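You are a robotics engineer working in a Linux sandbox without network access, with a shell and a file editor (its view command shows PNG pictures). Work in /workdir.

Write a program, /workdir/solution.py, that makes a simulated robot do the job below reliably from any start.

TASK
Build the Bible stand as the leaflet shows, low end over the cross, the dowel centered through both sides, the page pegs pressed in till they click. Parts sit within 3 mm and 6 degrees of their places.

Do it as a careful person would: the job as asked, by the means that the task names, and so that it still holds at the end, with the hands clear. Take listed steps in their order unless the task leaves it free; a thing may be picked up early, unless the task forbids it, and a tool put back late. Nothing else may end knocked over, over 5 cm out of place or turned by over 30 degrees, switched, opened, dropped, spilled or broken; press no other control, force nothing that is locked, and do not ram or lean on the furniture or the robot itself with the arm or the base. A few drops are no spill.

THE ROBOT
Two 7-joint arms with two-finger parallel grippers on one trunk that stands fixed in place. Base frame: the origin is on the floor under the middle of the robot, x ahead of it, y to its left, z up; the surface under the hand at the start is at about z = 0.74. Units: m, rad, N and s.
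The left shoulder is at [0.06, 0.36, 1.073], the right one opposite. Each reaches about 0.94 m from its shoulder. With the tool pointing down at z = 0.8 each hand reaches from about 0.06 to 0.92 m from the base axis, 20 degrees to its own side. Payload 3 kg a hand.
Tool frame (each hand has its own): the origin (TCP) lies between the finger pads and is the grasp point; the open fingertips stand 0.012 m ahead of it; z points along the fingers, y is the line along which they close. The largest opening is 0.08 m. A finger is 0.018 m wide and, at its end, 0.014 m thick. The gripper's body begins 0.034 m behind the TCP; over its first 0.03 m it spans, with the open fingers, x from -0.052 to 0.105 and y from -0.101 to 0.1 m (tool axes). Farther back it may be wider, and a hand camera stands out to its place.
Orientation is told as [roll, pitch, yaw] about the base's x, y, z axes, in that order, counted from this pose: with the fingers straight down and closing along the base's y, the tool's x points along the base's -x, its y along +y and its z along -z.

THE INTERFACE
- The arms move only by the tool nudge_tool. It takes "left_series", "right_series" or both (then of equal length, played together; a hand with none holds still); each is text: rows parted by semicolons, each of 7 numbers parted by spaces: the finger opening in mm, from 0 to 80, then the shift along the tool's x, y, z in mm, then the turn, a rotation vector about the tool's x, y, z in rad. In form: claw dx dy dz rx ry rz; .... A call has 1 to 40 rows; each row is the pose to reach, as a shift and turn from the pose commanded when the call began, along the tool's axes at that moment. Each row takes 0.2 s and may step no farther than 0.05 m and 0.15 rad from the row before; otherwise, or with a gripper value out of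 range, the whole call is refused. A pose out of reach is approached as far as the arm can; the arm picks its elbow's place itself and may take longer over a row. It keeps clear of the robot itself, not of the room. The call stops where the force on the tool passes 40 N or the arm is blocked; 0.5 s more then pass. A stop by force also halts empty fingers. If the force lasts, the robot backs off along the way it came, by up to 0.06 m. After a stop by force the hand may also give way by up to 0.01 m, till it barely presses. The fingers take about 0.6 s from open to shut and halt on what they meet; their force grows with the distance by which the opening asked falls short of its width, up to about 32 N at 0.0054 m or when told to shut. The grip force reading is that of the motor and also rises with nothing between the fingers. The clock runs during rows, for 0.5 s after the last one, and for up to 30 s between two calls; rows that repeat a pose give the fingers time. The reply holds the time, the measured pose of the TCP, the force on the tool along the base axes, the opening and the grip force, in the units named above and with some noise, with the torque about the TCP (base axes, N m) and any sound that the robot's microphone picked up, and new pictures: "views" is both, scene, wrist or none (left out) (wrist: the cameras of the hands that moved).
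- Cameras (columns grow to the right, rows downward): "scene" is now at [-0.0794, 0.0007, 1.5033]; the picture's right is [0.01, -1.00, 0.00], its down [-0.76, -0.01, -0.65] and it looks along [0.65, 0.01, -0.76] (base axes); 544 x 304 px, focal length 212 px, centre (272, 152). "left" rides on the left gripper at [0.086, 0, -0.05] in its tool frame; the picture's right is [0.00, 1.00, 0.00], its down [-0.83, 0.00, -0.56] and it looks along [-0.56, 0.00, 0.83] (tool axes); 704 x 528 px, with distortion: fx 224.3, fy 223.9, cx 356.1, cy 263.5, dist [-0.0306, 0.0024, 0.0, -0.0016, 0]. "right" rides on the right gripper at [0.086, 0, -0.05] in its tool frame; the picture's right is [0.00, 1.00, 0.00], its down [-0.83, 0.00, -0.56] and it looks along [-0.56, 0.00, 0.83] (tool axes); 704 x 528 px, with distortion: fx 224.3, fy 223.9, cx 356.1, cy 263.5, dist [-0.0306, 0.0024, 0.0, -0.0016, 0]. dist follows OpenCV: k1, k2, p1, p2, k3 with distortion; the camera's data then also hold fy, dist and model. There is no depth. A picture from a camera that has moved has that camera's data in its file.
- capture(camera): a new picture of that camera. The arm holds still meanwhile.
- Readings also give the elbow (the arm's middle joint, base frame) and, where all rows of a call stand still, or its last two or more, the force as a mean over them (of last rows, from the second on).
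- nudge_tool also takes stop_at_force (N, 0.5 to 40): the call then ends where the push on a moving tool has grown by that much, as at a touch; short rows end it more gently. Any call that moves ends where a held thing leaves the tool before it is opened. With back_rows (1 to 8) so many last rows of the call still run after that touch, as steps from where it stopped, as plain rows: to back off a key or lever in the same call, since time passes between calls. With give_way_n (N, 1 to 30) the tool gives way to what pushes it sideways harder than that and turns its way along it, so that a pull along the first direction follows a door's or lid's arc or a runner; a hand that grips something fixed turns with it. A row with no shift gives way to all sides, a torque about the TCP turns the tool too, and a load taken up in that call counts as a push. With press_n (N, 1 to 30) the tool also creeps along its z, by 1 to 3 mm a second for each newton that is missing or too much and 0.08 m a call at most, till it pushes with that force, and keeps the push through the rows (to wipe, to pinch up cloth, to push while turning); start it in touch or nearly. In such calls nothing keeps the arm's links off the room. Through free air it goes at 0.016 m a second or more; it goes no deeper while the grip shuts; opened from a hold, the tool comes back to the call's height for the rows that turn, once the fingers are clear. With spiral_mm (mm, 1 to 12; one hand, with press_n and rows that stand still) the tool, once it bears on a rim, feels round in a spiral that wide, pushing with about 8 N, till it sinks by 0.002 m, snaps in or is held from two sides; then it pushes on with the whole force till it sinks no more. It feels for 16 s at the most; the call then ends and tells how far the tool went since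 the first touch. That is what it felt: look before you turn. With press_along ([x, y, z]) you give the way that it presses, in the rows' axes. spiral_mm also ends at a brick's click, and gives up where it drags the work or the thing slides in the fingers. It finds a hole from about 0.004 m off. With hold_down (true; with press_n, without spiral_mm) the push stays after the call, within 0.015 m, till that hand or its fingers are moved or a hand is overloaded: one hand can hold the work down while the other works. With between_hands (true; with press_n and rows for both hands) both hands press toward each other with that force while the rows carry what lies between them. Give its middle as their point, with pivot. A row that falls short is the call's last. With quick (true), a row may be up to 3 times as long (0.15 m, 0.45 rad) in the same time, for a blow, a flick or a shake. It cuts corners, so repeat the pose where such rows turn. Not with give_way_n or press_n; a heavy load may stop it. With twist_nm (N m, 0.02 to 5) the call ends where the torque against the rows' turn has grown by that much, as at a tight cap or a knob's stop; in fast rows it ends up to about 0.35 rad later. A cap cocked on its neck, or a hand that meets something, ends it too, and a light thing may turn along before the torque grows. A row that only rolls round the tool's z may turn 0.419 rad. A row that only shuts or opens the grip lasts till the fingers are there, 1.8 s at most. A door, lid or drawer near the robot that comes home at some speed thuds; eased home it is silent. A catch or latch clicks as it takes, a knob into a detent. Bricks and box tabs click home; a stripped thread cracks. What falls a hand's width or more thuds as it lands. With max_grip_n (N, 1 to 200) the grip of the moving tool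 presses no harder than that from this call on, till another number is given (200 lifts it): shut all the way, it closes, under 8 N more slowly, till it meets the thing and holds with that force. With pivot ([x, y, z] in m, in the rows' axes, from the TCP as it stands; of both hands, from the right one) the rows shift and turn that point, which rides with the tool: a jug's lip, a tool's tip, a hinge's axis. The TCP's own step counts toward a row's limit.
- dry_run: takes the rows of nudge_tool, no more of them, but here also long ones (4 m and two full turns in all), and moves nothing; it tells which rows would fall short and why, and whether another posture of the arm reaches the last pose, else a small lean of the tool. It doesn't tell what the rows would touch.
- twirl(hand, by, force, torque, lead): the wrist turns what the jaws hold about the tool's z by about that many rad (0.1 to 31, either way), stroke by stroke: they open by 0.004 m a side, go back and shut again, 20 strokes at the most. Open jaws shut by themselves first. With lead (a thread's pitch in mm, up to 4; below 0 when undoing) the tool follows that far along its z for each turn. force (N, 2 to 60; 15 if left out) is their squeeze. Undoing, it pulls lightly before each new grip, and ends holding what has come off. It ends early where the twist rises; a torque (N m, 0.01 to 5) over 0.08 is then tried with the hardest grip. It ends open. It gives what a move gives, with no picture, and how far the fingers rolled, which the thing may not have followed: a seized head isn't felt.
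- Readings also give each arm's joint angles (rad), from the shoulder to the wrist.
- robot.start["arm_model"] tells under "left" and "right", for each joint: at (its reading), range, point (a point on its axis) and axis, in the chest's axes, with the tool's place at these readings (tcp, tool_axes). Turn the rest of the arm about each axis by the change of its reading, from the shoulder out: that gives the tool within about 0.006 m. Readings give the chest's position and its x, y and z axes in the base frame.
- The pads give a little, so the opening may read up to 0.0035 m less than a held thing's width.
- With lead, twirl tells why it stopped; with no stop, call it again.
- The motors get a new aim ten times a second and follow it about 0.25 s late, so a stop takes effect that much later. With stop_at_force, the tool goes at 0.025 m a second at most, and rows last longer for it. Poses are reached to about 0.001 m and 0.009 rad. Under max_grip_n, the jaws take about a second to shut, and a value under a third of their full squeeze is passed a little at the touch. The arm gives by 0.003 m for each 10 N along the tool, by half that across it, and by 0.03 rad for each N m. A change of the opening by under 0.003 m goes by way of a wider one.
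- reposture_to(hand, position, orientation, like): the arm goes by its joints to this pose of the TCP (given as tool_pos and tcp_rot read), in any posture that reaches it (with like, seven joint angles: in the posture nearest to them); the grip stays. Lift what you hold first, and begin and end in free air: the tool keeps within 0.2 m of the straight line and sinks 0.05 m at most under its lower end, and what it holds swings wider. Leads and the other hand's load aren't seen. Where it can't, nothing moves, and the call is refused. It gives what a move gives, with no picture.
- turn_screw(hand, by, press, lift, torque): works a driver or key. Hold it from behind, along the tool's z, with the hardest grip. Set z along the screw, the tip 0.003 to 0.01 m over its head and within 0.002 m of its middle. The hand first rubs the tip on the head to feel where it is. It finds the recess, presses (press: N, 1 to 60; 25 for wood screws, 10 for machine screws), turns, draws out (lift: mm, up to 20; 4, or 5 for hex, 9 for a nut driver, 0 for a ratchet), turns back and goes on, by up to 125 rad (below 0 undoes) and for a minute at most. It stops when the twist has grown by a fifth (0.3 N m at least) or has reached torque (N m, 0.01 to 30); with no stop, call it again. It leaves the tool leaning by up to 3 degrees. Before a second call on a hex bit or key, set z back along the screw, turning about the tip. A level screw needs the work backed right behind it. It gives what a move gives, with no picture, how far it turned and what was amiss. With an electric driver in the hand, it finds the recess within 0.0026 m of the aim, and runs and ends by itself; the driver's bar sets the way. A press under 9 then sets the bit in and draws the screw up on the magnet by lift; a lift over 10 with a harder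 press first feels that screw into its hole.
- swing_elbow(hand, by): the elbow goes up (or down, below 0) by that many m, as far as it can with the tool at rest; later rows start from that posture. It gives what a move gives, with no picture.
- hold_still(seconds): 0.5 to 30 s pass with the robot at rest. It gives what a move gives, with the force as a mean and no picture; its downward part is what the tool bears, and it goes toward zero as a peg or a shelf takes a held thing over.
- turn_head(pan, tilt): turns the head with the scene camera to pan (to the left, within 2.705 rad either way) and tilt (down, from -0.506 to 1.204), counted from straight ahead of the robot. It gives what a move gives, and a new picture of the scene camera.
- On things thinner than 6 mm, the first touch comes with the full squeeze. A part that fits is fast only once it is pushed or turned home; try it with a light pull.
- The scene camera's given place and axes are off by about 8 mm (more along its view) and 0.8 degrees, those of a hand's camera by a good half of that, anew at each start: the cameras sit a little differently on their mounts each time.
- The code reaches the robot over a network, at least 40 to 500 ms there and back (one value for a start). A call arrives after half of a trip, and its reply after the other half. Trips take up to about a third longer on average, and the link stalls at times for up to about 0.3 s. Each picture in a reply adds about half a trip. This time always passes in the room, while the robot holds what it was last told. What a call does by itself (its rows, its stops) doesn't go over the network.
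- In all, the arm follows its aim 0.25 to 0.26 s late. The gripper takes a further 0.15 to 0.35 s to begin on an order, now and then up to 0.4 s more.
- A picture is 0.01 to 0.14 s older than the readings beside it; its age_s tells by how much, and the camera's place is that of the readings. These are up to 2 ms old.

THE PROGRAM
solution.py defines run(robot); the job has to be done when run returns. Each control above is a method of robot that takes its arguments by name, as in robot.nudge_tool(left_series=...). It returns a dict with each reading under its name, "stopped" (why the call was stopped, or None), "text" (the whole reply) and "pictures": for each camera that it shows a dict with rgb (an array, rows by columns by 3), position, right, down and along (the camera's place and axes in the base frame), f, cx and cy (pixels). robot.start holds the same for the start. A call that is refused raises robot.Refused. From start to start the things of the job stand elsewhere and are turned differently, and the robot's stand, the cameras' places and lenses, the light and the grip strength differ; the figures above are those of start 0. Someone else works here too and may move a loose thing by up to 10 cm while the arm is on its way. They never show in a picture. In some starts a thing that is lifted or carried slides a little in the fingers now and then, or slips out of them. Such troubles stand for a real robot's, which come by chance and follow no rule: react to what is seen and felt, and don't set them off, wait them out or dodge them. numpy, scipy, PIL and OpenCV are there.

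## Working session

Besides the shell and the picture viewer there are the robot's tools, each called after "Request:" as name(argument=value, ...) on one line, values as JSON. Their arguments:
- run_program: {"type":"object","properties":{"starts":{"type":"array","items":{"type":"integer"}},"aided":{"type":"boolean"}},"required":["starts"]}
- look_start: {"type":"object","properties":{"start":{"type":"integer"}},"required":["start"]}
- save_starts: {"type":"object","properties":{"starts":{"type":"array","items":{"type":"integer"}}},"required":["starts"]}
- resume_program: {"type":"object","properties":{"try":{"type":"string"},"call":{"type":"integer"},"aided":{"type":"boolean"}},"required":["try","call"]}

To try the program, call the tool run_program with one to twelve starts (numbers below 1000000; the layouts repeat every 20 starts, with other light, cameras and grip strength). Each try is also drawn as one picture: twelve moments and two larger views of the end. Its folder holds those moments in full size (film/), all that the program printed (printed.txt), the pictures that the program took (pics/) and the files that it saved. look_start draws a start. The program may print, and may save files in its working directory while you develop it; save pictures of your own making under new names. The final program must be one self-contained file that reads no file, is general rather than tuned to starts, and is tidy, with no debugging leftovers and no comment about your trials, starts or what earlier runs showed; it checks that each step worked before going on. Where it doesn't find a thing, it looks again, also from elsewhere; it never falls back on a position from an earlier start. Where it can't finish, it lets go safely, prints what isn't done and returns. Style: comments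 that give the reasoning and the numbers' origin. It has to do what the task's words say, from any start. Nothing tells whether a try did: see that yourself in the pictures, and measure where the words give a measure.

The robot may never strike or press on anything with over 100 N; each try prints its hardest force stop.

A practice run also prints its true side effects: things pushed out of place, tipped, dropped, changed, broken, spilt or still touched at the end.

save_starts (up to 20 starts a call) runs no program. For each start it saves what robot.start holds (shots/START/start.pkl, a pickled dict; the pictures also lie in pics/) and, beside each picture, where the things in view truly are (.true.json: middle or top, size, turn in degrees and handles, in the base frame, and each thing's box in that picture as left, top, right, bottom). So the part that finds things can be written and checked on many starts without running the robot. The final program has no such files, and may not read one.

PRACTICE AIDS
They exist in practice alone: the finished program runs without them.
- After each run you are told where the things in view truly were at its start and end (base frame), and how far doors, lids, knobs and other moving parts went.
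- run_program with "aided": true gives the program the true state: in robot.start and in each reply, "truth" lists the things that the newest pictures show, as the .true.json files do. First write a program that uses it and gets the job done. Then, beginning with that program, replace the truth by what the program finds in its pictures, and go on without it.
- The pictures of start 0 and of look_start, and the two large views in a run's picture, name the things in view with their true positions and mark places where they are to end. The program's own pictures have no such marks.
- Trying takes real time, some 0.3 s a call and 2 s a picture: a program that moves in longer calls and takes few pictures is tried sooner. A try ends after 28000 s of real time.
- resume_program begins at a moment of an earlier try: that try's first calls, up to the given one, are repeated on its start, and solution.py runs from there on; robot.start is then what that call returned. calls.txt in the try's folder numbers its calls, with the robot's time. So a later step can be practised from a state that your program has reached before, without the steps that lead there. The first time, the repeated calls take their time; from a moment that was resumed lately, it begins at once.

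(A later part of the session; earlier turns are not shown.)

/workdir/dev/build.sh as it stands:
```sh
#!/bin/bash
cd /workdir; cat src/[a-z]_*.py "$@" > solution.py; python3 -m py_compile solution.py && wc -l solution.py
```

View /workdir/dev/a.png

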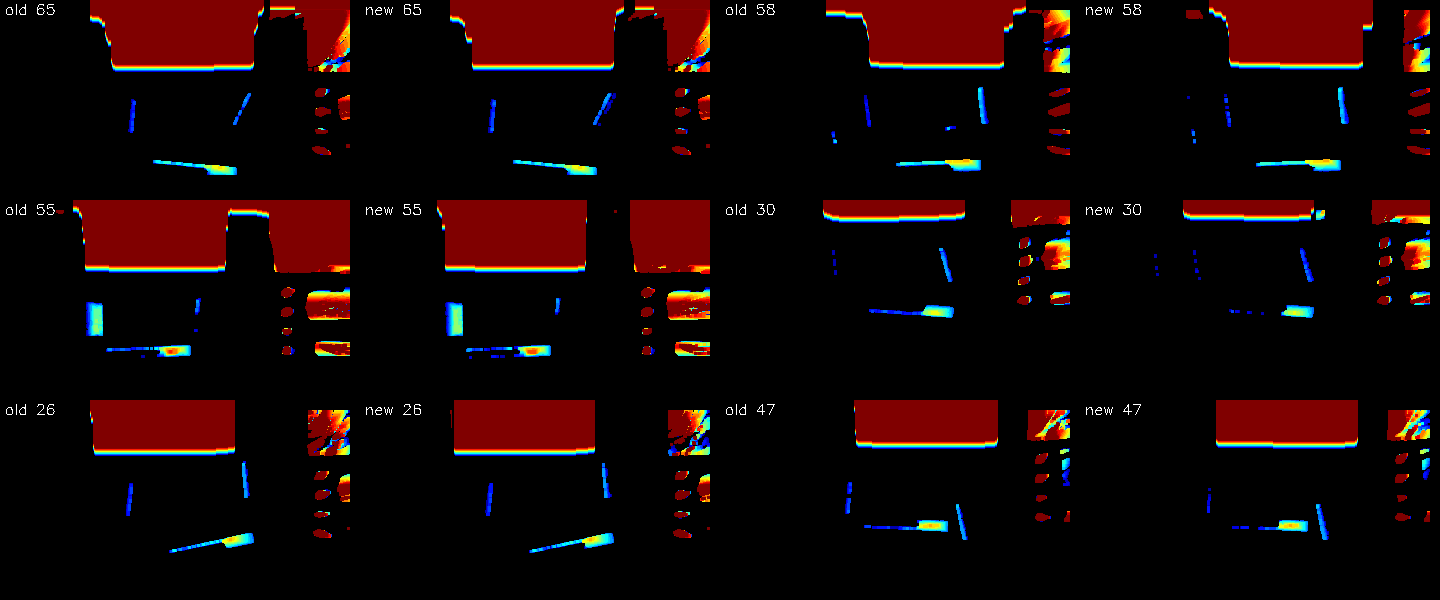

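```bash
cd /workdir; dev/build.sh dev/hook.py
```

```text
2058 solution.py
```

Request:
run_program(starts=[56,61,62,63,64,66,67,68,69,71,72,75], aided=true)

```text
start 56: the program ran to its end; ended at 897 s after 445 calls; force stops 0; side effects: none; picture: runs/026_start56/film.png
truly, at the start (base frame, m): stand plinth middle [0.535, 0.062, 0.751], turned -83.0 degrees; sloped stand side middle [0.49, -0.091, 0.815], turned -91.0 degrees; sloped stand side middle [0.489, -0.129, 0.815], turned -91.0 degrees; notched rail middle [0.452, 0.255, 0.76], turned -2.0 degrees; notched rail middle [0.337, 0.106, 0.755], turned -97.0 degrees; notched rail middle [0.455, 0.323, 0.76], turned -2.0 degrees; book ledge middle [0.456, 0.357, 0.772], turned -2.0 degrees; long dowel middle [0.387, 0.129, 0.757], turned -88.0 degrees; page peg middle [0.63, -0.137, 0.757], turned -149.0 degrees; page peg middle [0.4, -0.17, 0.757], turned -143.0 degrees; rail holder middle [0.454, 0.306, 0.746], turned -2.0 degrees; bible stand leaflet middle [0.743, 0.137, 0.873], turned -90.0 degrees; blue highlighter barrel middle [0.581, -0.333, 0.783], turned -87.0 degrees; dowel rest middle [0.389, 0.071, 0.748], turned -88.0 degrees; purple highlighter barrel middle [0.523, -0.333, 0.783], turned -84.0 degrees; orange highlighter barrel middle [0.465, -0.333, 0.783], turned -78.0 degrees
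truly, at the end (base frame, m): stand plinth middle [0.536, 0.062, 0.751], turned -83.0 degrees; sloped stand side middle [0.528, 0.126, 0.818], turned -83.0 degrees; sloped stand side middle [0.544, -0.003, 0.818], turned -83.0 degrees; notched rail middle [0.556, 0.065, 0.838], turned -83.0 degrees; notched rail middle [0.518, 0.059, 0.815], turned -83.0 degrees; notched rail middle [0.593, 0.068, 0.861], turned -83.0 degrees; book ledge middle [0.478, 0.055, 0.803], turned -83.0 degrees; long dowel middle [0.572, 0.066, 0.795], turned -83.0 degrees; page peg middle [0.483, 0.015, 0.838], turned -143.0 degrees; page peg middle [0.473, 0.095, 0.838], turned -144.0 degrees; blue ink cartridge middle [0.412, -0.445, 0.782], turned -90.0 degrees; purple ink cartridge middle [0.412, -0.487, 0.782], turned -90.0 degrees; green highlighter barrel middle [0.407, -0.333, 0.783], turned -99.0 degrees; orange ink cartridge middle [0.412, -0.529, 0.782], turned -90.0 degrees; orange highlighter barrel middle [0.465, -0.333, 0.783], turned -78.0 degrees; green ink cartridge middle [0.412, -0.571, 0.782], turned -90.0 degrees
truly, parts that move: light switch rocker turns from -7 (shut) to 7 (open) degrees: 7 at the start, 7 to 7 on the way, 7 at the end
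#445 The stand is built.
#445 GOOD 0.6 0.6 0.6 0.9 0.8 1.2 0.5 1.1 1.3 t=896 wall 1290 cpu 114 pics 124

start 61: the program ran to its end; ended at 819 s after 433 calls; force stops 0; side effects: none; picture: runs/026_start61/film.png
truly, at the start (base frame, m): stand plinth middle [0.581, 0.0, 0.751], turned -89.0 degrees; sloped stand side middle [0.545, -0.14, 0.815], turned -87.0 degrees; sloped stand side middle [0.547, -0.178, 0.815], turned -87.0 degrees; notched rail middle [0.513, 0.195, 0.76], turned -3.0 degrees; notched rail middle [0.515, 0.229, 0.76], turned -3.0 degrees; notched rail middle [0.517, 0.263, 0.76], turned -3.0 degrees; book ledge middle [0.519, 0.297, 0.772], turned -3.0 degrees; long dowel middle [0.395, 0.07, 0.757], turned -86.0 degrees; page peg middle [0.524, -0.236, 0.757], turned 67.0 degrees; light switch rocker middle [0.883, 0.1, 1.193], turned to 7.0 degrees (shut -7.0, open 7.0); side holder middle [0.546, -0.159, 0.748], turned 3.0 degrees; blue highlighter barrel middle [0.631, -0.383, 0.783], turned -87.0 degrees; rail holder middle [0.516, 0.246, 0.746], turned -3.0 degrees; purple highlighter barrel middle [0.573, -0.383, 0.783], turned -84.0 degrees; door lever middle [0.922, 0.512, 1.021], turned to -0.0 degrees (shut 0.0, open 40.0); orange highlighter barrel middle [0.515, -0.383, 0.783], turned -78.0 degrees
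truly, at the end (base frame, m): stand plinth middle [0.581, 0.001, 0.751], turned -89.0 degrees; sloped stand side middle [0.58, 0.066, 0.818], turned -89.0 degrees; sloped stand side middle [0.583, -0.064, 0.818], turned -89.0 degrees; notched rail middle [0.563, 0.001, 0.815], turned -89.0 degrees; notched rail middle [0.601, 0.002, 0.838], turned -89.0 degrees; notched rail middle [0.639, 0.002, 0.861], turned -89.0 degrees; book ledge middle [0.523, 0.0, 0.803], turned -89.0 degrees; long dowel middle [0.617, 0.002, 0.795], turned -89.0 degrees; page peg middle [0.524, -0.04, 0.838], turned 58.0 degrees; page peg middle [0.523, 0.041, 0.838], turned 42.0 degrees; green highlighter barrel middle [0.457, -0.383, 0.783], turned -99.0 degrees; blue ink cartridge middle [0.462, -0.495, 0.782], turned -90.0 degrees; orange highlighter barrel middle [0.515, -0.383, 0.783], turned -78.0 degrees; purple ink cartridge middle [0.462, -0.537, 0.782], turned -90.0 degrees; orange ink cartridge middle [0.462, -0.579, 0.782], turned -90.0 degrees; purple highlighter barrel middle [0.573, -0.383, 0.783], turned -84.0 degrees
truly, parts that move: light switch rocker turns from -7 (shut) to 7 (open) degrees: 7 at the start, 7 to 7 on the way, 7 at the end; door lever turns from 0 (shut) to 40 (open) degrees: -0 at the start, -0 to -0 on the way, -0 at the end
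#433 The stand is built.
#433 GOOD 0.6 0.4 0.5 0.5 0.7 0.7 0.4 1.1 2.0 t=819 wall 1235 cpu 115 pics 126

start 62: the program ran to its end; ended at 920 s after 445 calls; force stops 0; side effects: none; picture: runs/026_start62/film.png
truly, at the start (base frame, m): stand plinth middle [0.505, -0.033, 0.751], turned -89.0 degrees; sloped stand side middle [0.551, -0.23, 0.815], turned -117.0 degrees; sloped stand side middle [0.533, -0.264, 0.815], turned -117.0 degrees; notched rail middle [0.523, 0.147, 0.76], turned -1.0 degrees; notched rail middle [0.524, 0.181, 0.76], turned -1.0 degrees; notched rail middle [0.524, 0.215, 0.76], turned -1.0 degrees; book ledge middle [0.525, 0.249, 0.772], turned -1.0 degrees; long dowel middle [0.383, 0.098, 0.757], turned -90.0 degrees; page peg middle [0.355, -0.16, 0.757], turned 89.0 degrees; page peg middle [0.331, 0.036, 0.757], turned 85.0 degrees; rail holder middle [0.524, 0.198, 0.746], turned -1.0 degrees; side holder middle [0.542, -0.247, 0.748], turned -27.0 degrees; bible stand leaflet middle [0.748, -0.039, 0.873], turned -89.0 degrees; light switch rocker middle [0.834, 0.05, 1.193], turned to 7.0 degrees (shut -7.0, open 7.0); dowel rest middle [0.383, 0.04, 0.748], turned -90.0 degrees; orange highlighter barrel middle [0.465, -0.433, 0.783], turned -78.0 degrees
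truly, at the end (base frame, m): stand plinth middle [0.505, -0.031, 0.751], turned -89.0 degrees; sloped stand side middle [0.504, 0.034, 0.818], turned -89.0 degrees; sloped stand side middle [0.507, -0.096, 0.818], turned -89.0 degrees; notched rail middle [0.487, -0.032, 0.815], turned -89.0 degrees; notched rail middle [0.525, -0.031, 0.838], turned -89.0 degrees; notched rail middle [0.563, -0.031, 0.861], turned -89.0 degrees; book ledge middle [0.447, -0.032, 0.803], turned -89.0 degrees; long dowel middle [0.541, -0.03, 0.795], turned -89.0 degrees; page peg middle [0.447, 0.008, 0.838], turned 80.0 degrees; page peg middle [0.448, -0.072, 0.838], turned 80.0 degrees; green highlighter barrel middle [0.407, -0.433, 0.783], turned -99.0 degrees; orange highlighter barrel middle [0.465, -0.433, 0.783], turned -78.0 degrees; blue ink cartridge middle [0.412, -0.545, 0.782], turned -90.0 degrees; purple highlighter barrel middle [0.523, -0.433, 0.783], turned -84.0 degrees; purple ink cartridge middle [0.412, -0.587, 0.782], turned -90.0 degrees; blue highlighter barrel middle [0.581, -0.433, 0.783], turned -87.0 degrees
truly, parts that move: light switch rocker turns from -7 (shut) to 7 (open) degrees: 7 at the start, 7 to 7 on the way, 7 at the end; door lever turns from 0 (shut) to 40 (open) degrees: -0 at the start, -0 to -0 on the way, -0 at the end
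#445 The stand is built.
#445 GOOD 0.4 0.6 0.5 0.6 0.6 1.4 0.3 1.1 1.4 t=920 wall 1306 cpu 107 pics 128

start 63: the program ran to its end; ended at 1292 s after 720 calls; force stops 0; side effects: none; picture: runs/026_start63/film.png
truly, at the start (base frame, m): stand plinth middle [0.568, -0.067, 0.751], turned -86.0 degrees; sloped stand side middle [0.596, -0.234, 0.815], turned -104.0 degrees; sloped stand side middle [0.587, -0.27, 0.815], turned -104.0 degrees; notched rail middle [0.562, 0.082, 0.76], turned 2.0 degrees; notched rail middle [0.561, 0.116, 0.76], turned 2.0 degrees; notched rail middle [0.56, 0.15, 0.76], turned 2.0 degrees; book ledge middle [0.558, 0.184, 0.772], turned 2.0 degrees; long dowel middle [0.408, 0.002, 0.757], turned -97.0 degrees; page peg middle [0.478, -0.213, 0.757], turned -165.0 degrees; page peg middle [0.42, -0.295, 0.757], turned 121.0 degrees; side holder middle [0.591, -0.252, 0.748], turned -14.0 degrees; rail holder middle [0.56, 0.133, 0.746], turned 2.0 degrees; dowel rest middle [0.401, -0.055, 0.748], turned -97.0 degrees; orange highlighter barrel middle [0.515, -0.483, 0.783], turned -78.0 degrees; purple highlighter barrel middle [0.573, -0.483, 0.783], turned -84.0 degrees; green highlighter barrel middle [0.457, -0.483, 0.783], turned -99.0 degrees
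truly, at the end (base frame, m): stand plinth middle [0.568, -0.066, 0.751], turned -86.0 degrees; sloped stand side middle [0.564, -0.001, 0.818], turned -86.0 degrees; sloped stand side middle [0.573, -0.131, 0.818], turned -86.0 degrees; notched rail middle [0.627, -0.062, 0.861], turned 94.0 degrees; notched rail middle [0.551, -0.068, 0.815], turned -86.0 degrees; notched rail middle [0.589, -0.065, 0.838], turned -86.0 degrees; book ledge middle [0.511, -0.069, 0.803], turned -86.0 degrees; long dowel middle [0.605, -0.064, 0.795], turned -86.0 degrees; page peg middle [0.514, -0.109, 0.838], turned -161.0 degrees; page peg middle [0.508, -0.029, 0.838], turned 125.0 degrees; green highlighter barrel middle [0.457, -0.483, 0.783], turned -99.0 degrees; orange highlighter barrel middle [0.515, -0.483, 0.783], turned -78.0 degrees; blue ink cartridge middle [0.462, -0.595, 0.782], turned -90.0 degrees; purple highlighter barrel middle [0.573, -0.483, 0.783], turned -84.0 degrees; purple ink cartridge middle [0.462, -0.637, 0.782], turned -90.0 degrees; blue highlighter barrel middle [0.631, -0.483, 0.783], turned -87.0 degrees
truly, parts that move: light switch rocker turns from -7 (shut) to 7 (open) degrees: 7 at the start, 7 to 7 on the way, 7 at the end; door lever turns from 0 (shut) to 40 (open) degrees: -0 at the start, -0 to -0 on the way, -0 at the end
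#82 At the right side: the side slipped out of the fingers.
#220 At the low rail: the rail slipped out of the fingers.
#325 At the top rail: a rail had to be drawn into the open.
#367 At the top rail: the rail slipped out of the fingers.
#411 hand_over
#720 The stand is built.
#720 GOOD 0.4 0.6 1.3 1.3 1.2 1.3 1.3 1.8 1.6 t=1292 wall 1752 cpu 299 pics 182

start 64: the program ran to its end; ended at 1090 s after 570 calls; force stops 0; side effects: none; picture: runs/026_start64/film.png
truly, at the start (base frame, m): stand plinth middle [0.59, 0.079, 0.751], turned -87.0 degrees; sloped stand side middle [0.539, -0.125, 0.815], turned -86.0 degrees; sloped stand side middle [0.542, -0.163, 0.815], turned -86.0 degrees; notched rail middle [0.497, 0.257, 0.76], turned 1.0 degrees; notched rail middle [0.497, 0.291, 0.76], turned 1.0 degrees; notched rail middle [0.496, 0.325, 0.76], turned 1.0 degrees; book ledge middle [0.496, 0.359, 0.772], turned 1.0 degrees; long dowel middle [0.413, 0.052, 0.757], turned -86.0 degrees; page peg middle [0.525, -0.077, 0.757], turned 31.0 degrees; page peg middle [0.478, 0.074, 0.757], turned -167.0 degrees; rail holder middle [0.496, 0.308, 0.746], turned 1.0 degrees; side holder middle [0.541, -0.144, 0.748], turned 4.0 degrees; orange highlighter barrel middle [0.515, -0.333, 0.783], turned -78.0 degrees; purple highlighter barrel middle [0.573, -0.333, 0.783], turned -84.0 degrees; green highlighter barrel middle [0.457, -0.333, 0.783], turned -99.0 degrees; dowel rest middle [0.417, -0.005, 0.748], turned -86.0 degrees
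truly, at the end (base frame, m): stand plinth middle [0.59, 0.08, 0.751], turned -86.0 degrees; sloped stand side middle [0.586, 0.145, 0.818], turned -86.0 degrees; sloped stand side middle [0.595, 0.015, 0.818], turned -86.0 degrees; notched rail middle [0.573, 0.079, 0.815], turned -86.0 degrees; notched rail middle [0.611, 0.082, 0.838], turned -86.0 degrees; notched rail middle [0.648, 0.084, 0.861], turned -86.0 degrees; book ledge middle [0.533, 0.077, 0.803], turned -86.0 degrees; long dowel middle [0.627, 0.082, 0.795], turned -86.0 degrees; page peg middle [0.53, 0.117, 0.838], turned 16.0 degrees; page peg middle [0.535, 0.037, 0.838], turned 178.0 degrees; blue ink cartridge middle [0.462, -0.445, 0.782], turned -90.0 degrees; purple ink cartridge middle [0.462, -0.487, 0.782], turned -90.0 degrees; green highlighter barrel middle [0.457, -0.333, 0.783], turned -99.0 degrees; orange ink cartridge middle [0.462, -0.529, 0.782], turned -90.0 degrees; orange highlighter barrel middle [0.515, -0.333, 0.783], turned -78.0 degrees; green ink cartridge middle [0.462, -0.571, 0.782], turned -90.0 degrees
#79 At the right side: the right hand met something while lining up.
#80 put_down
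#140 At the right side: the side slipped out of the fingers.
#475 At the right peg: the peg is not where it was.
#570 The stand is built.
#570 GOOD 0.1 1.1 1.2 1.0 1.4 0.8 1.1 1.2 1.3 t=1090 wall 1426 cpu 175 pics 170

start 66: the program ran to its end; ended at 860 s after 445 calls; force stops 0; side effects: none; picture: runs/026_start66/film.png
truly, at the start (base frame, m): stand plinth middle [0.527, -0.063, 0.751], turned -83.0 degrees; sloped stand side middle [0.57, -0.267, 0.815], turned -86.0 degrees; sloped stand side middle [0.572, -0.305, 0.815], turned -86.0 degrees; notched rail middle [0.51, 0.099, 0.76], turned -7.0 degrees; notched rail middle [0.514, 0.132, 0.76], turned -7.0 degrees; notched rail middle [0.518, 0.166, 0.76], turned -7.0 degrees; book ledge middle [0.522, 0.2, 0.772], turned -7.0 degrees; long dowel middle [0.357, -0.1, 0.757], turned -78.0 degrees; page peg middle [0.371, 0.103, 0.757], turned -106.0 degrees; page peg middle [0.599, -0.21, 0.757], turned 151.0 degrees; rail holder middle [0.516, 0.149, 0.746], turned -7.0 degrees; side holder middle [0.571, -0.286, 0.748], turned 4.0 degrees; dowel rest middle [0.369, -0.156, 0.748], turned -78.0 degrees; bible stand leaflet middle [0.739, -0.014, 0.873], turned -89.0 degrees; orange highlighter barrel middle [0.465, -0.483, 0.783], turned -78.0 degrees; purple highlighter barrel middle [0.523, -0.483, 0.783], turned -84.0 degrees
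truly, at the end (base frame, m): stand plinth middle [0.527, -0.062, 0.751], turned -83.0 degrees; sloped stand side middle [0.519, 0.002, 0.818], turned -83.0 degrees; sloped stand side middle [0.535, -0.127, 0.818], turned -83.0 degrees; notched rail middle [0.509, -0.064, 0.815], turned -83.0 degrees; notched rail middle [0.547, -0.06, 0.838], turned -83.0 degrees; notched rail middle [0.584, -0.056, 0.861], turned -83.0 degrees; book ledge middle [0.469, -0.069, 0.803], turned -83.0 degrees; long dowel middle [0.563, -0.059, 0.795], turned -83.0 degrees; page peg middle [0.465, -0.03, 0.838], turned -106.0 degrees; page peg middle [0.474, -0.109, 0.838], turned 96.0 degrees; green highlighter barrel middle [0.407, -0.483, 0.783], turned -99.0 degrees; orange highlighter barrel middle [0.465, -0.483, 0.783], turned -78.0 degrees; purple highlighter barrel middle [0.523, -0.483, 0.783], turned -84.0 degrees; blue ink cartridge middle [0.412, -0.595, 0.782], turned -90.0 degrees; blue highlighter barrel middle [0.581, -0.483, 0.783], turned -87.0 degrees; purple ink cartridge middle [0.412, -0.637, 0.782], turned -90.0 degrees
#445 The stand is built.
#445 GOOD 0.6 0.6 1.4 0.3 0.6 1.2 0.5 1.1 1.4 t=860 wall 1295 cpu 116 pics 130

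start 67: the program ran to its end; ended at 957 s after 419 calls; force stops 0; side effects: none; picture: runs/026_start67/film.png
truly, at the start (base frame, m): stand plinth middle [0.564, -0.092, 0.751], turned -93.0 degrees; sloped stand side middle [0.444, -0.255, 0.815], turned -78.0 degrees; sloped stand side middle [0.452, -0.292, 0.815], turned -78.0 degrees; notched rail middle [0.516, 0.102, 0.76], turned -5.0 degrees; notched rail middle [0.519, 0.136, 0.76], turned -5.0 degrees; notched rail middle [0.522, 0.17, 0.76], turned -5.0 degrees; book ledge middle [0.525, 0.204, 0.772], turned -5.0 degrees; long dowel middle [0.437, -0.021, 0.757], turned -92.0 degrees; page peg middle [0.39, 0.047, 0.757], turned -94.0 degrees; page peg middle [0.558, -0.236, 0.757], turned 134.0 degrees; rail holder middle [0.521, 0.153, 0.746], turned -5.0 degrees; bible stand leaflet middle [0.762, -0.142, 0.873], turned -90.0 degrees; side holder middle [0.448, -0.274, 0.748], turned 12.0 degrees; light switch rocker middle [0.884, 0.0, 1.193], turned to 7.0 degrees (shut -7.0, open 7.0); dowel rest middle [0.435, -0.078, 0.748], turned -92.0 degrees; purple highlighter barrel middle [0.573, -0.483, 0.783], turned -84.0 degrees
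truly, at the end (base frame, m): stand plinth middle [0.564, -0.091, 0.751], turned -92.0 degrees; sloped stand side middle [0.567, -0.027, 0.818], turned -93.0 degrees; sloped stand side middle [0.561, -0.157, 0.818], turned -93.0 degrees; notched rail middle [0.547, -0.09, 0.815], turned -93.0 degrees; notched rail middle [0.584, -0.092, 0.838], turned -93.0 degrees; notched rail middle [0.622, -0.095, 0.861], turned -93.0 degrees; book ledge middle [0.506, -0.089, 0.803], turned -93.0 degrees; long dowel middle [0.6, -0.094, 0.795], turned -93.0 degrees; page peg middle [0.508, -0.049, 0.838], turned -97.0 degrees; page peg middle [0.505, -0.129, 0.838], turned 69.0 degrees; green highlighter barrel middle [0.457, -0.483, 0.783], turned -99.0 degrees; orange highlighter barrel middle [0.515, -0.483, 0.783], turned -78.0 degrees; blue ink cartridge middle [0.462, -0.595, 0.782], turned -90.0 degrees; purple highlighter barrel middle [0.573, -0.483, 0.783], turned -84.0 degrees; side holder middle [0.448, -0.274, 0.748], turned 11.0 degrees; purple ink cartridge middle [0.462, -0.637, 0.782], turned -90.0 degrees
truly, parts that move: light switch rocker turns from -7 (shut) to 7 (open) degrees: 7 at the start, 7 to 7 on the way, 7 at the end
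#419 The stand is built.
#419 GOOD 1.0 1.1 1.5 1.0 0.4 1.6 0.6 1.4 1.2 t=957 wall 1208 cpu 103 pics 122

start 68: the program ran to its end; ended at 773 s after 446 calls; force stops 0; side effects: none; picture: runs/026_start68/film.png
truly, at the start (base frame, m): stand plinth middle [0.565, -0.057, 0.751], turned -99.0 degrees; sloped stand side middle [0.542, -0.221, 0.815], turned -107.0 degrees; sloped stand side middle [0.531, -0.257, 0.815], turned -107.0 degrees; notched rail middle [0.542, 0.086, 0.76], turned 0.0 degrees; notched rail middle [0.513, 0.228, 0.755], turned 176.0 degrees; notched rail middle [0.542, 0.154, 0.76], turned 0.0 degrees; book ledge middle [0.542, 0.188, 0.772], turned 0.0 degrees; long dowel middle [0.404, -0.018, 0.757], turned -91.0 degrees; page peg middle [0.396, -0.262, 0.757], turned 90.0 degrees; page peg middle [0.642, -0.336, 0.757], turned 149.0 degrees; side holder middle [0.536, -0.239, 0.748], turned -17.0 degrees; orange highlighter barrel middle [0.515, -0.483, 0.783], turned -78.0 degrees; purple highlighter barrel middle [0.573, -0.483, 0.783], turned -84.0 degrees; green highlighter barrel middle [0.457, -0.483, 0.783], turned -99.0 degrees; blue highlighter barrel middle [0.631, -0.483, 0.783], turned -87.0 degrees; rail holder middle [0.542, 0.137, 0.746], turned 0.0 degrees
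truly, at the end (base frame, m): stand plinth middle [0.565, -0.057, 0.751], turned -99.0 degrees; sloped stand side middle [0.576, 0.007, 0.818], turned -99.0 degrees; sloped stand side middle [0.555, -0.121, 0.818], turned -99.0 degrees; notched rail middle [0.548, -0.054, 0.815], turned -99.0 degrees; notched rail middle [0.622, -0.066, 0.861], turned 81.0 degrees; notched rail middle [0.585, -0.06, 0.838], turned -99.0 degrees; book ledge middle [0.508, -0.048, 0.803], turned -99.0 degrees; long dowel middle [0.601, -0.062, 0.795], turned -99.0 degrees; page peg middle [0.502, -0.087, 0.838], turned 86.0 degrees; page peg middle [0.514, -0.008, 0.838], turned 154.0 degrees; green highlighter barrel middle [0.457, -0.483, 0.783], turned -99.0 degrees; orange highlighter barrel middle [0.515, -0.483, 0.783], turned -78.0 degrees; blue ink cartridge middle [0.462, -0.595, 0.782], turned -90.0 degrees; purple highlighter barrel middle [0.573, -0.483, 0.783], turned -84.0 degrees; purple ink cartridge middle [0.462, -0.637, 0.782], turned -90.0 degrees; blue highlighter barrel middle [0.631, -0.483, 0.783], turned -87.0 degrees
truly, parts that move: light switch rocker turns from -7 (shut) to 7 (open) degrees: 7 at the start, 7 to 7 on the way, 7 at the end
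#446 The stand is built.
#446 GOOD 0.8 0.3 1.0 0.8 0.5 0.7 0.4 1.3 1.1 t=772 wall 1220 cpu 109 pics 122

start 69: the program ran to its end; ended at 849 s after 473 calls; force stops 0; side effects: none; picture: runs/026_start69/film.png
truly, at the start (base frame, m): stand plinth middle [0.516, -0.009, 0.751], turned -94.0 degrees; sloped stand side middle [0.497, -0.168, 0.815], turned -95.0 degrees; sloped stand side middle [0.493, -0.206, 0.815], turned -95.0 degrees; notched rail middle [0.536, 0.203, 0.76], turned -5.0 degrees; notched rail middle [0.539, 0.237, 0.76], turned -5.0 degrees; notched rail middle [0.542, 0.271, 0.76], turned -5.0 degrees; book ledge middle [0.545, 0.305, 0.772], turned -5.0 degrees; long dowel middle [0.387, 0.072, 0.757], turned -90.0 degrees; page peg middle [0.558, 0.149, 0.757], turned 50.0 degrees; page peg middle [0.333, 0.147, 0.757], turned -125.0 degrees; side holder middle [0.495, -0.187, 0.748], turned -5.0 degrees; dowel rest middle [0.387, 0.015, 0.748], turned -90.0 degrees; bible stand leaflet middle [0.716, -0.074, 0.873], turned -89.0 degrees; rail holder middle [0.54, 0.254, 0.746], turned -5.0 degrees; orange highlighter barrel middle [0.465, -0.383, 0.783], turned -78.0 degrees; purple highlighter barrel middle [0.523, -0.383, 0.783], turned -84.0 degrees
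truly, at the end (base frame, m): stand plinth middle [0.516, -0.009, 0.751], turned -93.0 degrees; sloped stand side middle [0.52, 0.056, 0.818], turned -93.0 degrees; sloped stand side middle [0.513, -0.074, 0.818], turned -93.0 degrees; notched rail middle [0.498, -0.008, 0.815], turned -94.0 degrees; notched rail middle [0.536, -0.01, 0.838], turned -94.0 degrees; notched rail middle [0.574, -0.012, 0.861], turned -94.0 degrees; book ledge middle [0.459, -0.006, 0.803], turned -93.0 degrees; long dowel middle [0.552, -0.01, 0.795], turned -93.0 degrees; page peg middle [0.457, -0.046, 0.839], turned 102.0 degrees; page peg middle [0.461, 0.034, 0.838], turned -131.0 degrees; green highlighter barrel middle [0.407, -0.383, 0.783], turned -99.0 degrees; blue ink cartridge middle [0.412, -0.495, 0.782], turned -90.0 degrees; orange highlighter barrel middle [0.465, -0.383, 0.783], turned -78.0 degrees; purple ink cartridge middle [0.412, -0.537, 0.782], turned -90.0 degrees; purple highlighter barrel middle [0.523, -0.383, 0.783], turned -84.0 degrees; orange ink cartridge middle [0.412, -0.579, 0.782], turned -90.0 degrees
truly, parts that move: light switch rocker turns from -7 (shut) to 7 (open) degrees: 7 at the start, 7 to 7 on the way, 7 at the end
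#473 The stand is built.
#473 GOOD 0.2 0.8 1.2 0.2 0.4 0.7 1.0 2.5 1.2 t=849 wall 1170 cpu 94 pics 128

start 71: the program ran to its end; ended at 823 s after 421 calls; force stops 0; side effects: none; picture: runs/026_start71/film.png
truly, at the start (base frame, m): stand plinth middle [0.62, -0.106, 0.751], turned -82.0 degrees; sloped stand side middle [0.625, -0.269, 0.815], turned -79.0 degrees; sloped stand side middle [0.632, -0.306, 0.815], turned -79.0 degrees; notched rail middle [0.608, 0.106, 0.76], turned -2.0 degrees; notched rail middle [0.609, 0.14, 0.76], turned -2.0 degrees; notched rail middle [0.61, 0.174, 0.76], turned -2.0 degrees; book ledge middle [0.612, 0.208, 0.772], turned -2.0 degrees; long dowel middle [0.479, -0.05, 0.757], turned -100.0 degrees; page peg middle [0.432, 0.104, 0.757], turned 43.0 degrees; page peg middle [0.5, -0.265, 0.757], turned -129.0 degrees; side holder middle [0.628, -0.287, 0.748], turned 11.0 degrees; dowel rest middle [0.469, -0.107, 0.748], turned -100.0 degrees; rail holder middle [0.61, 0.157, 0.746], turned -2.0 degrees; bible stand leaflet middle [0.828, -0.047, 0.873], turned -89.0 degrees; orange highlighter barrel middle [0.565, -0.483, 0.783], turned -78.0 degrees; purple highlighter barrel middle [0.623, -0.483, 0.783], turned -84.0 degrees
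truly, at the end (base frame, m): stand plinth middle [0.62, -0.106, 0.751], turned -82.0 degrees; sloped stand side middle [0.611, -0.041, 0.818], turned -82.0 degrees; sloped stand side middle [0.629, -0.17, 0.818], turned -82.0 degrees; notched rail middle [0.602, -0.109, 0.815], turned -82.0 degrees; notched rail middle [0.64, -0.103, 0.838], turned -82.0 degrees; notched rail middle [0.677, -0.098, 0.861], turned -82.0 degrees; book ledge middle [0.563, -0.114, 0.803], turned -82.0 degrees; long dowel middle [0.656, -0.1, 0.795], turned -82.0 degrees; page peg middle [0.557, -0.074, 0.838], turned 35.0 degrees; page peg middle [0.568, -0.153, 0.838], turned -120.0 degrees; green highlighter barrel middle [0.507, -0.483, 0.783], turned -99.0 degrees; orange highlighter barrel middle [0.565, -0.483, 0.783], turned -78.0 degrees; blue ink cartridge middle [0.512, -0.595, 0.782], turned -90.0 degrees; purple highlighter barrel middle [0.623, -0.483, 0.783], turned -84.0 degrees; purple ink cartridge middle [0.512, -0.637, 0.782], turned -90.0 degrees; orange ink cartridge middle [0.512, -0.679, 0.782], turned -90.0 degrees
truly, parts that move: light switch rocker turns from -7 (shut) to 7 (open) degrees: 7 at the start, 7 to 7 on the way, 7 at the end
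#421 The stand is built.
#421 GOOD 0.6 0.4 1.2 0.6 0.5 0.8 0.5 1.2 1.1 t=823 wall 1268 cpu 109 pics 122

start 72: the program ran to its end; ended at 791 s after 422 calls; force stops 0; side effects: none; picture: runs/026_start72/film.png
truly, at the start (base frame, m): stand plinth middle [0.482, 0.023, 0.751], turned -93.0 degrees; sloped stand side middle [0.449, -0.19, 0.815], turned -84.0 degrees; sloped stand side middle [0.453, -0.227, 0.815], turned -84.0 degrees; notched rail middle [0.49, 0.183, 0.76], turned -1.0 degrees; notched rail middle [0.473, 0.332, 0.755], turned -4.0 degrees; notched rail middle [0.491, 0.251, 0.76], turned -1.0 degrees; book ledge middle [0.492, 0.285, 0.772], turned -1.0 degrees; long dowel middle [0.338, 0.082, 0.757], turned -90.0 degrees; bible stand leaflet middle [0.691, -0.05, 0.873], turned -90.0 degrees; side holder middle [0.451, -0.208, 0.748], turned 6.0 degrees; blue highlighter barrel middle [0.531, -0.383, 0.783], turned -87.0 degrees; rail holder middle [0.491, 0.234, 0.746], turned -1.0 degrees; purple highlighter barrel middle [0.473, -0.383, 0.783], turned -84.0 degrees; light switch rocker middle [0.783, 0.1, 1.193], turned to 7.0 degrees (shut -7.0, open 7.0); orange highlighter barrel middle [0.415, -0.383, 0.783], turned -78.0 degrees; door lever middle [0.822, 0.512, 1.021], turned to -0.0 degrees (shut 0.0, open 40.0)
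truly, at the end (base frame, m): stand plinth middle [0.483, 0.024, 0.751], turned -92.0 degrees; sloped stand side middle [0.485, 0.089, 0.818], turned -92.0 degrees; sloped stand side middle [0.481, -0.041, 0.818], turned -92.0 degrees; notched rail middle [0.465, 0.025, 0.815], turned -92.0 degrees; notched rail middle [0.541, 0.022, 0.861], turned -92.0 degrees; notched rail middle [0.503, 0.024, 0.838], turned -92.0 degrees; book ledge middle [0.425, 0.026, 0.803], turned -92.0 degrees; long dowel middle [0.519, 0.023, 0.795], turned -92.0 degrees; page peg middle [0.424, -0.014, 0.838], turned 165.0 degrees; page peg middle [0.427, 0.066, 0.838], turned -53.0 degrees; orange highlighter barrel middle [0.415, -0.383, 0.783], turned -78.0 degrees; green highlighter barrel middle [0.357, -0.383, 0.783], turned -99.0 degrees; blue ink cartridge middle [0.362, -0.495, 0.782], turned -90.0 degrees; purple highlighter barrel middle [0.473, -0.383, 0.783], turned -84.0 degrees; purple ink cartridge middle [0.362, -0.537, 0.782], turned -90.0 degrees; blue highlighter barrel middle [0.531, -0.383, 0.783], turned -87.0 degrees
truly, parts that move: light switch rocker turns from -7 (shut) to 7 (open) degrees: 7 at the start, 7 to 7 on the way, 7 at the end; door lever turns from 0 (shut) to 40 (open) degrees: -0 at the start, -0 to -0 on the way, -0 at the end
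#422 The stand is built.
#422 GOOD 0.6 0.6 0.7 0.4 0.9 0.7 0.4 1.2 1.1 t=791 wall 1157 cpu 103 pics 127

start 75: the program ran to its end; ended at 777 s after 427 calls; force stops 0; side effects: none; picture: runs/026_start75/film.png
truly, at the start (base frame, m): stand plinth middle [0.491, 0.032, 0.751], turned -94.0 degrees; sloped stand side middle [0.46, -0.122, 0.815], turned -96.0 degrees; sloped stand side middle [0.457, -0.16, 0.815], turned -96.0 degrees; notched rail middle [0.279, 0.022, 0.755], turned 89.0 degrees; notched rail middle [0.45, 0.22, 0.76], turned 1.0 degrees; notched rail middle [0.449, 0.254, 0.76], turned 1.0 degrees; book ledge middle [0.448, 0.288, 0.772], turned 1.0 degrees; long dowel middle [0.351, 0.091, 0.757], turned -88.0 degrees; page peg middle [0.29, 0.185, 0.757], turned -74.0 degrees; page peg middle [0.511, -0.212, 0.757], turned -30.0 degrees; dowel rest middle [0.353, 0.033, 0.748], turned -88.0 degrees; side holder middle [0.458, -0.141, 0.748], turned -6.0 degrees; rail holder middle [0.449, 0.237, 0.746], turned 1.0 degrees; door lever middle [0.822, 0.511, 1.021], turned to -0.0 degrees (shut 0.0, open 40.0); bible stand leaflet middle [0.689, 0.013, 0.873], turned -90.0 degrees; light switch rocker middle [0.784, 0.1, 1.193], turned to 7.0 degrees (shut -7.0, open 7.0)
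truly, at the end (base frame, m): stand plinth middle [0.492, 0.033, 0.751], turned -93.0 degrees; sloped stand side middle [0.496, 0.098, 0.818], turned -94.0 degrees; sloped stand side middle [0.487, -0.032, 0.818], turned -94.0 degrees; notched rail middle [0.511, 0.033, 0.838], turned 86.0 degrees; notched rail middle [0.474, 0.034, 0.815], turned -94.0 degrees; notched rail middle [0.549, 0.03, 0.861], turned -94.0 degrees; book ledge middle [0.434, 0.037, 0.803], turned -94.0 degrees; long dowel middle [0.527, 0.03, 0.795], turned -94.0 degrees; page peg middle [0.437, 0.077, 0.838], turned -79.0 degrees; page peg middle [0.431, -0.003, 0.838], turned -30.0 degrees; orange highlighter barrel middle [0.415, -0.383, 0.783], turned -78.0 degrees; green highlighter barrel middle [0.357, -0.383, 0.783], turned -99.0 degrees; blue ink cartridge middle [0.362, -0.495, 0.782], turned -90.0 degrees; purple highlighter barrel middle [0.473, -0.383, 0.783], turned -84.0 degrees; purple ink cartridge middle [0.362, -0.537, 0.782], turned -90.0 degrees; blue highlighter barrel middle [0.531, -0.383, 0.783], turned -87.0 degrees
truly, parts that move: door lever turns from 0 (shut) to 40 (open) degrees: -0 at the start, -0 to -0 on the way, -0 at the end; light switch rocker turns from -7 (shut) to 7 (open) degrees: 7 at the start, 7 to 7 on the way, 7 at the end
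#427 The stand is built.
#427 GOOD 0.2 0.9 1.3 0.2 1.6 1.2 0.4 1.3 1.2 t=777 wall 1140 cpu 98 pics 124
```

```bash
cd /workdir; sed -n '/== right peg/,$p' runs/026_start69/log.txt | cut -c1-230
```

```text
== right peg  (call 356, t=648) wall 905 cpu 66
      #358 t=655.0 rep left | l[-0.17 -0.67 -0.01  2.62 -0.    1.19 -0.17] | r[ 0.77 -0.28 -0.26  2.88  0.51  0.21 -0.96]
  pick 0.3s total 2 left peg tcp [558.   148.57 769.7 ] ypr [-75.75   0.05  -0.13] held at [ 0.  0. 20.] cost 0.0 open 28 crowd 0.0
  locate #362 peg+0 v[97] sup 0.70/0.70 x [ 0.19 -0.23  0.01] [ 0.  0. -0.] seat [ 89.66 199.83 -80.09] [ -0.13   0.05 -71.99]
    slide #363 left asked [  4.87  -0.48 -59.39] went [  9.    0.7 -60.9] stop False F [-0.21  0.3  -0.2 ] w 28.2
  locate #364 peg+0 v[97, 98] sup 0.70/0.70 x [-0.04  0.09  0.01] [ 0.  0. -0.] seat [ 89.62 199.92 -80.08] [ -0.13   0.06 -71.99]
    settle #367 calls=3 miss [ 0.07  0.49 -0.41] [ 3.7  -2.99 -1.16]
    slide #368 left asked [ -0.14  -0.48 -29.58] went [  0.4  -1.5 -29.3] stop False F [ 0.18 -0.01 -0.47] w 28.2
    settle #372 calls=4 miss [ 0.24 -0.12 -0.72] [ 1.7  -2.98 -1.17]
    fingers #373 left 0 w 11.1 F [0.03 0.02 0.07] q [ 0.25  0.55  0.13  2.21 -0.17  0.39 -0.8 ]
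    slide #374 left asked [ 0.  0. 30.] went [-0.3  0.2 30.4] stop False F [ 0.12 -0.2   0.12] w 11.1
    carried #376 left at 0.92
  locate #379 plinth+7 v[99, 100] sup 0.69/0.69 x [-0.17 -0.04 -0.  ] [-0.    0.    0.05] at [515.55  -8.51 762.  ] [ 0.   -0.   -3.59]
  locate #379 peg+0 v[99, 100] sup 0.54/0.55/0.37/0.32/0.69/0.52 x [ 5.15 -0.15 -2.93] [ 0.11 -4.57  0.01] seat [-4.25  0.91 40.49] [-1.1  -4.56 -0.2 ]
    settle #383 calls=4 miss [-0.29  0.34 -0.17] [-2.25  0.15  2.12]
      #384 t=698.9 nud stopped in row 4 (left hand): touch
    slide #384 left asked [ -0.    -0.   -15.83] went [ 0.5  0.4 -1.9] stop True F [0.3 1.1 0.2] w 11.1
  locate #386 plinth+7 v[101, 102] sup 0.61/0.61 x [ 0.59  0.32 -0.  ] [-0.    0.    0.17] at [516.16  -8.23 762.  ] [ 0.   -0.   -3.42]
  locate #386 peg+0 v[101, 102] sup 0.63/0.60/0.38/0.51/0.58/0.56 x [-0.08  0.03 -0.02] [-0.01 -0.05  0.  ] seat [-0.56  0.95  9.95] [ 0.2   0.03 -0.54]
    settle #390 calls=4 miss [-0.29  0.18  0.05] [ 3.99  1.35 -2.82]
      #391 t=706.2 nud stopped in row 4 (left hand): touch
    slide #391 left asked [ -0.    -0.   -16.05] went [-0.3 -0.2 -3.3] stop True F [-1.4  0.3  0.8] w 11.1
  locate #393 plinth+7 v[103, 104] sup 0.56/0.56 x [ 0.43 -1.15  0.  ] [ 0.   0.  -0.1] at [516.51  -9.41 762.  ] [ 0.   -0.   -3.52]
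  locate #393 peg+0 v[103, 104] sup 0.69/0.66/0.40/0.42/0.66/0.60 x [ 0.   -0.1  -0.14] [ 0.03  0.01 -0.01] seat [-0.88  1.04  8.88] [-0.23  0.09  0.34]
      #394 t=710.1 nud stopped in row 7 (left hand): touch
    slide #394 left asked [ -0.    -0.   -14.58] went [ 0.2  0.9 -1.9] stop True F [ 0.7 -0.3  0.3] w 11.1
      #395 t=712.8 nud stopped in row 10 (left hand): touch
    slide #395 left asked [ -0.    -0.   -14.48] went [ 2.2 -1.6 -1.1] stop True F [-1.   0.7  0.5] w 11.2
      #396 t=715.7 nud stopped in row 11 (left hand): touch
    slide #396 left asked [ -0.    -0.   -15.47] went [-0.1 -0.2 -0.5] stop True F [0.5 1.3 2.5] w 11.2
      #397 t=720.4 nud heard: snap
    slide #397 left asked [ -0.    -0.   -17.37] went [ 1.6 -1.1 -3.4] stop False F [-5.44  6.66 28.88] w 11.3
    fingers #398 left 21 w 21.3 F [0.07 0.11 0.15] q [ 0.56  0.45  0.23  2.09 -0.11  0.68  0.54]
  locate #401 plinth+7 v[105, 106] sup 0.64/0.64 x [-0.67  0.66 -0.  ] [-0.    0.    0.11] at [515.89  -8.72 762.  ] [ 0.    0.   -3.41]
  locate #401 peg+0 v[105, 106] sup 0.51 x [0.21 0.13 2.11] [-0.13  0.36  0.  ] seat [0.21 0.13 2.11] [-0.13  0.36 -0.  ]
== left peg  (call 401, t=725) wall 1010 cpu 72
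  pick 0.1s total 0 left peg tcp [332.49 146.92 769.81] ypr [-13.06  -0.33  -0.19] held at [ 0.  0. 20.] cost 0.0 open 28 crowd 0.0
  locate #406 peg+0 v[107] sup 0.78/0.78 x [ 0.38 -0.48  0.01] [-0.  0. -0.] seat [-133.49  105.26  -79.97] [-0.2  -0.33 -9.85]
    slide #407 left asked [  1.92  -2.82 -62.08] went [  3.1  -3.6 -63.1] stop False F [ 0.11 -0.32  0.01] w 27.1
  locate #408 peg+0 v[107, 108] sup 0.69/0.70 x [0.05 0.05 0.05] [ 0.    0.01 -0.  ] seat [-133.45  105.31  -79.92] [-0.2  -0.32 -9.85]
    settle #411 calls=3 miss [ 0.43  0.17 -0.88] [ 0.54 -1.45 -1.03]
    slide #412 left asked [ -0.29  -0.31 -29.12] went [ -0.6  -0.8 -29.5] stop False F [ 0.01  0.19 -0.05] w 27.1
    settle #415 calls=3 miss [-0.31 -0.49 -0.38] [ 0.54 -1.45 -1.03]
    fingers #416 left 0 w 11.4 F [0.08 0.08 0.19] q [ 0.55  0.26  0.04  2.84 -0.28  0.03  0.65]
    slide #417 left asked [ 0.  0. 30.] went [ 0.2  2.  29.8] stop False F [ 0.06  0.17 -0.21] w 11.4
    carried #419 left at 0.90
  locate #422 plinth+8 v[109, 110] sup 0.69/0.69 x [ 0.18  0.31 -0.  ] [ 0.    0.   -0.01] at [516.09  -8.42 762.  ] [ 0.    0.   -3.42]
  locate #422 peg+0 v[109, 110] sup 0.61/0.62/0.37/0.37/0.60/0.56 x [ 0.7  -0.07  0.34] [ 0.06  0.06 -0.  ] seat [ 3.06 -1.55 40.36] [0.28 0.16 0.25]
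    settle #431 calls=9 miss [ 0.34 -0.57  0.96] [-4.    3.99 -4.4 ]
      #432 t=778.0 nud stopped in row 6 (left hand): touch
    slide #432 left asked [ -0.    -0.   -16.96] went [-0.9 -0.2 -5.5] stop True F [-1.   0.3 -1.4] w 11.4
  locate #434 plinth+8 v[111, 112] sup 0.67/0.67 x [-0.13 -0.01 -0.  ] [ 0.   -0.   -0.05] at [515.96  -8.42 762.  ] [ 0.    0.   -3.47]
  locate #434 peg+0 v[111, 112] sup 0.58/0.61/0.44/0.48/0.47/0.53 x [ 1.74  0.17 -1.21] [-0.07  0.37  0.  ] seat [-2.3  -0.34  8.68] [0.44 0.5  0.36]
      #435 t=782.4 nud stopped in row 9 (left hand): touch
    slide #435 left asked [ -0.    -0.   -14.38] went [ 0.3  0.3 -3.4] stop True F [0.2 1.  0. ] w 11.4
      #436 t=785.2 nud heard: snap | stopped in row 11 (left hand): touch
    slide #436 left asked [ -0.    -0.   -12.78] went [ 0.2  0.  -3.6] stop True F [0.  0.1 0.6] w 11.4
    fingers #437 left 21 w 21.3 F [ 0.15 -0.03  0.06] q [ 0.39  0.3   0.28  2.33 -0.17  0.53  0.49]
  locate #440 plinth+8 v[113, 114] sup 0.68/0.68 x [-0.13 -0.06 -0.  ] [0.   0.   0.15] at [515.83  -8.47 762.  ] [ 0.    0.   -3.32]
  locate #440 peg+0 v[113, 114] sup 0.58 x [ 0.13 -0.58  0.83] [ 0.01  0.27 -0.  ] seat [ 0.13 -0.58  0.83] [ 0.01  0.27 -0.  ]
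== survey  (call 443, t=800) wall 1098 cpu 76
  review [('plinth', '0.73', True), ('side', '0.73', True), ('side', '0.72', True), ('rail', '0.88', True), ('rail', '0.83', True), ('rail', '0.84', True), ('dowel', '0.81', True), ('ledge', '0.73', True), ('peg', '0.68', True), (
  find_all v115-128 7s missing {}
    plinth sup 0.73 [516.39  -8.53 762.  ] [-0.   -0.   -3.38] truth err 0.6 tilt 0
    side sup 0.72 [512.52 -73.77 762.09] [ 0.02  0.02 -3.35] truth err 0.5 tilt 0 right side [-0.02 -0.35  0.09] [0.02 0.02 0.03]
    side sup 0.71 [520.46  55.85 762.18] [ 0.06  0.02 -3.31] truth err 0.6 tilt 0 left side [ 0.26 -0.49  0.18] [0.06 0.02 0.07]
    rail sup 0.88 [498.26  -7.53 829.77] [  0.06   0.03 -93.56] truth err 0.6 tilt 0 low rail [-0.31 -0.28 -0.16] [ 0.06  0.03 -0.05]
    rail sup 0.83 [574.   -12.19 875.25] [ -0.05   0.   -93.53] truth err 0.8 tilt 0 top rail [-0.3  -0.4  -0.28] [-0.05  0.   -0.03]
    rail sup 0.84 [536.05  -9.83 852.51] [  0.26   0.03 -93.53] truth err 0.5 tilt 0 middle rail [-0.33 -0.42 -0.22] [ 0.26  0.03 -0.03]
    dowel sup 0.82 [552.37  -9.91 795.18] [-90.5   78.01  -3.99] truth err 0.4 tilt 0 dowel [0.41 0.22 1.25] [-0.02  0.1  -0.  ]
    ledge sup 0.72 [458.36  -6.1  829.78] [  0.1   -0.01 -93.36] truth err 0.6 tilt 0 ledge [ 0.7  -0.2  -0.16] [ 0.1  -0.01  0.15]
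    peg sup 0.68 [461.43  33.46 830.27] [-0.45 -1.35 -3.43] truth err 0.8 tilt 1 left peg [ 0.45 -1.02  0.34] [-0.45 -1.35  0.01]
    peg sup 0.71 [456.54 -46.09 831.4 ] [-0.92  1.23 -3.31] truth err 0.5 tilt 1 right peg [ 0.43 -0.72  1.47] [-0.93  1.23 -0.02]
>>> The stand is built.
>>> GOOD 0.2 0.8 1.2 0.2 0.4 0.7 1.0 2.5 1.2 t=849 wall 1170 cpu 94 pics 128
```

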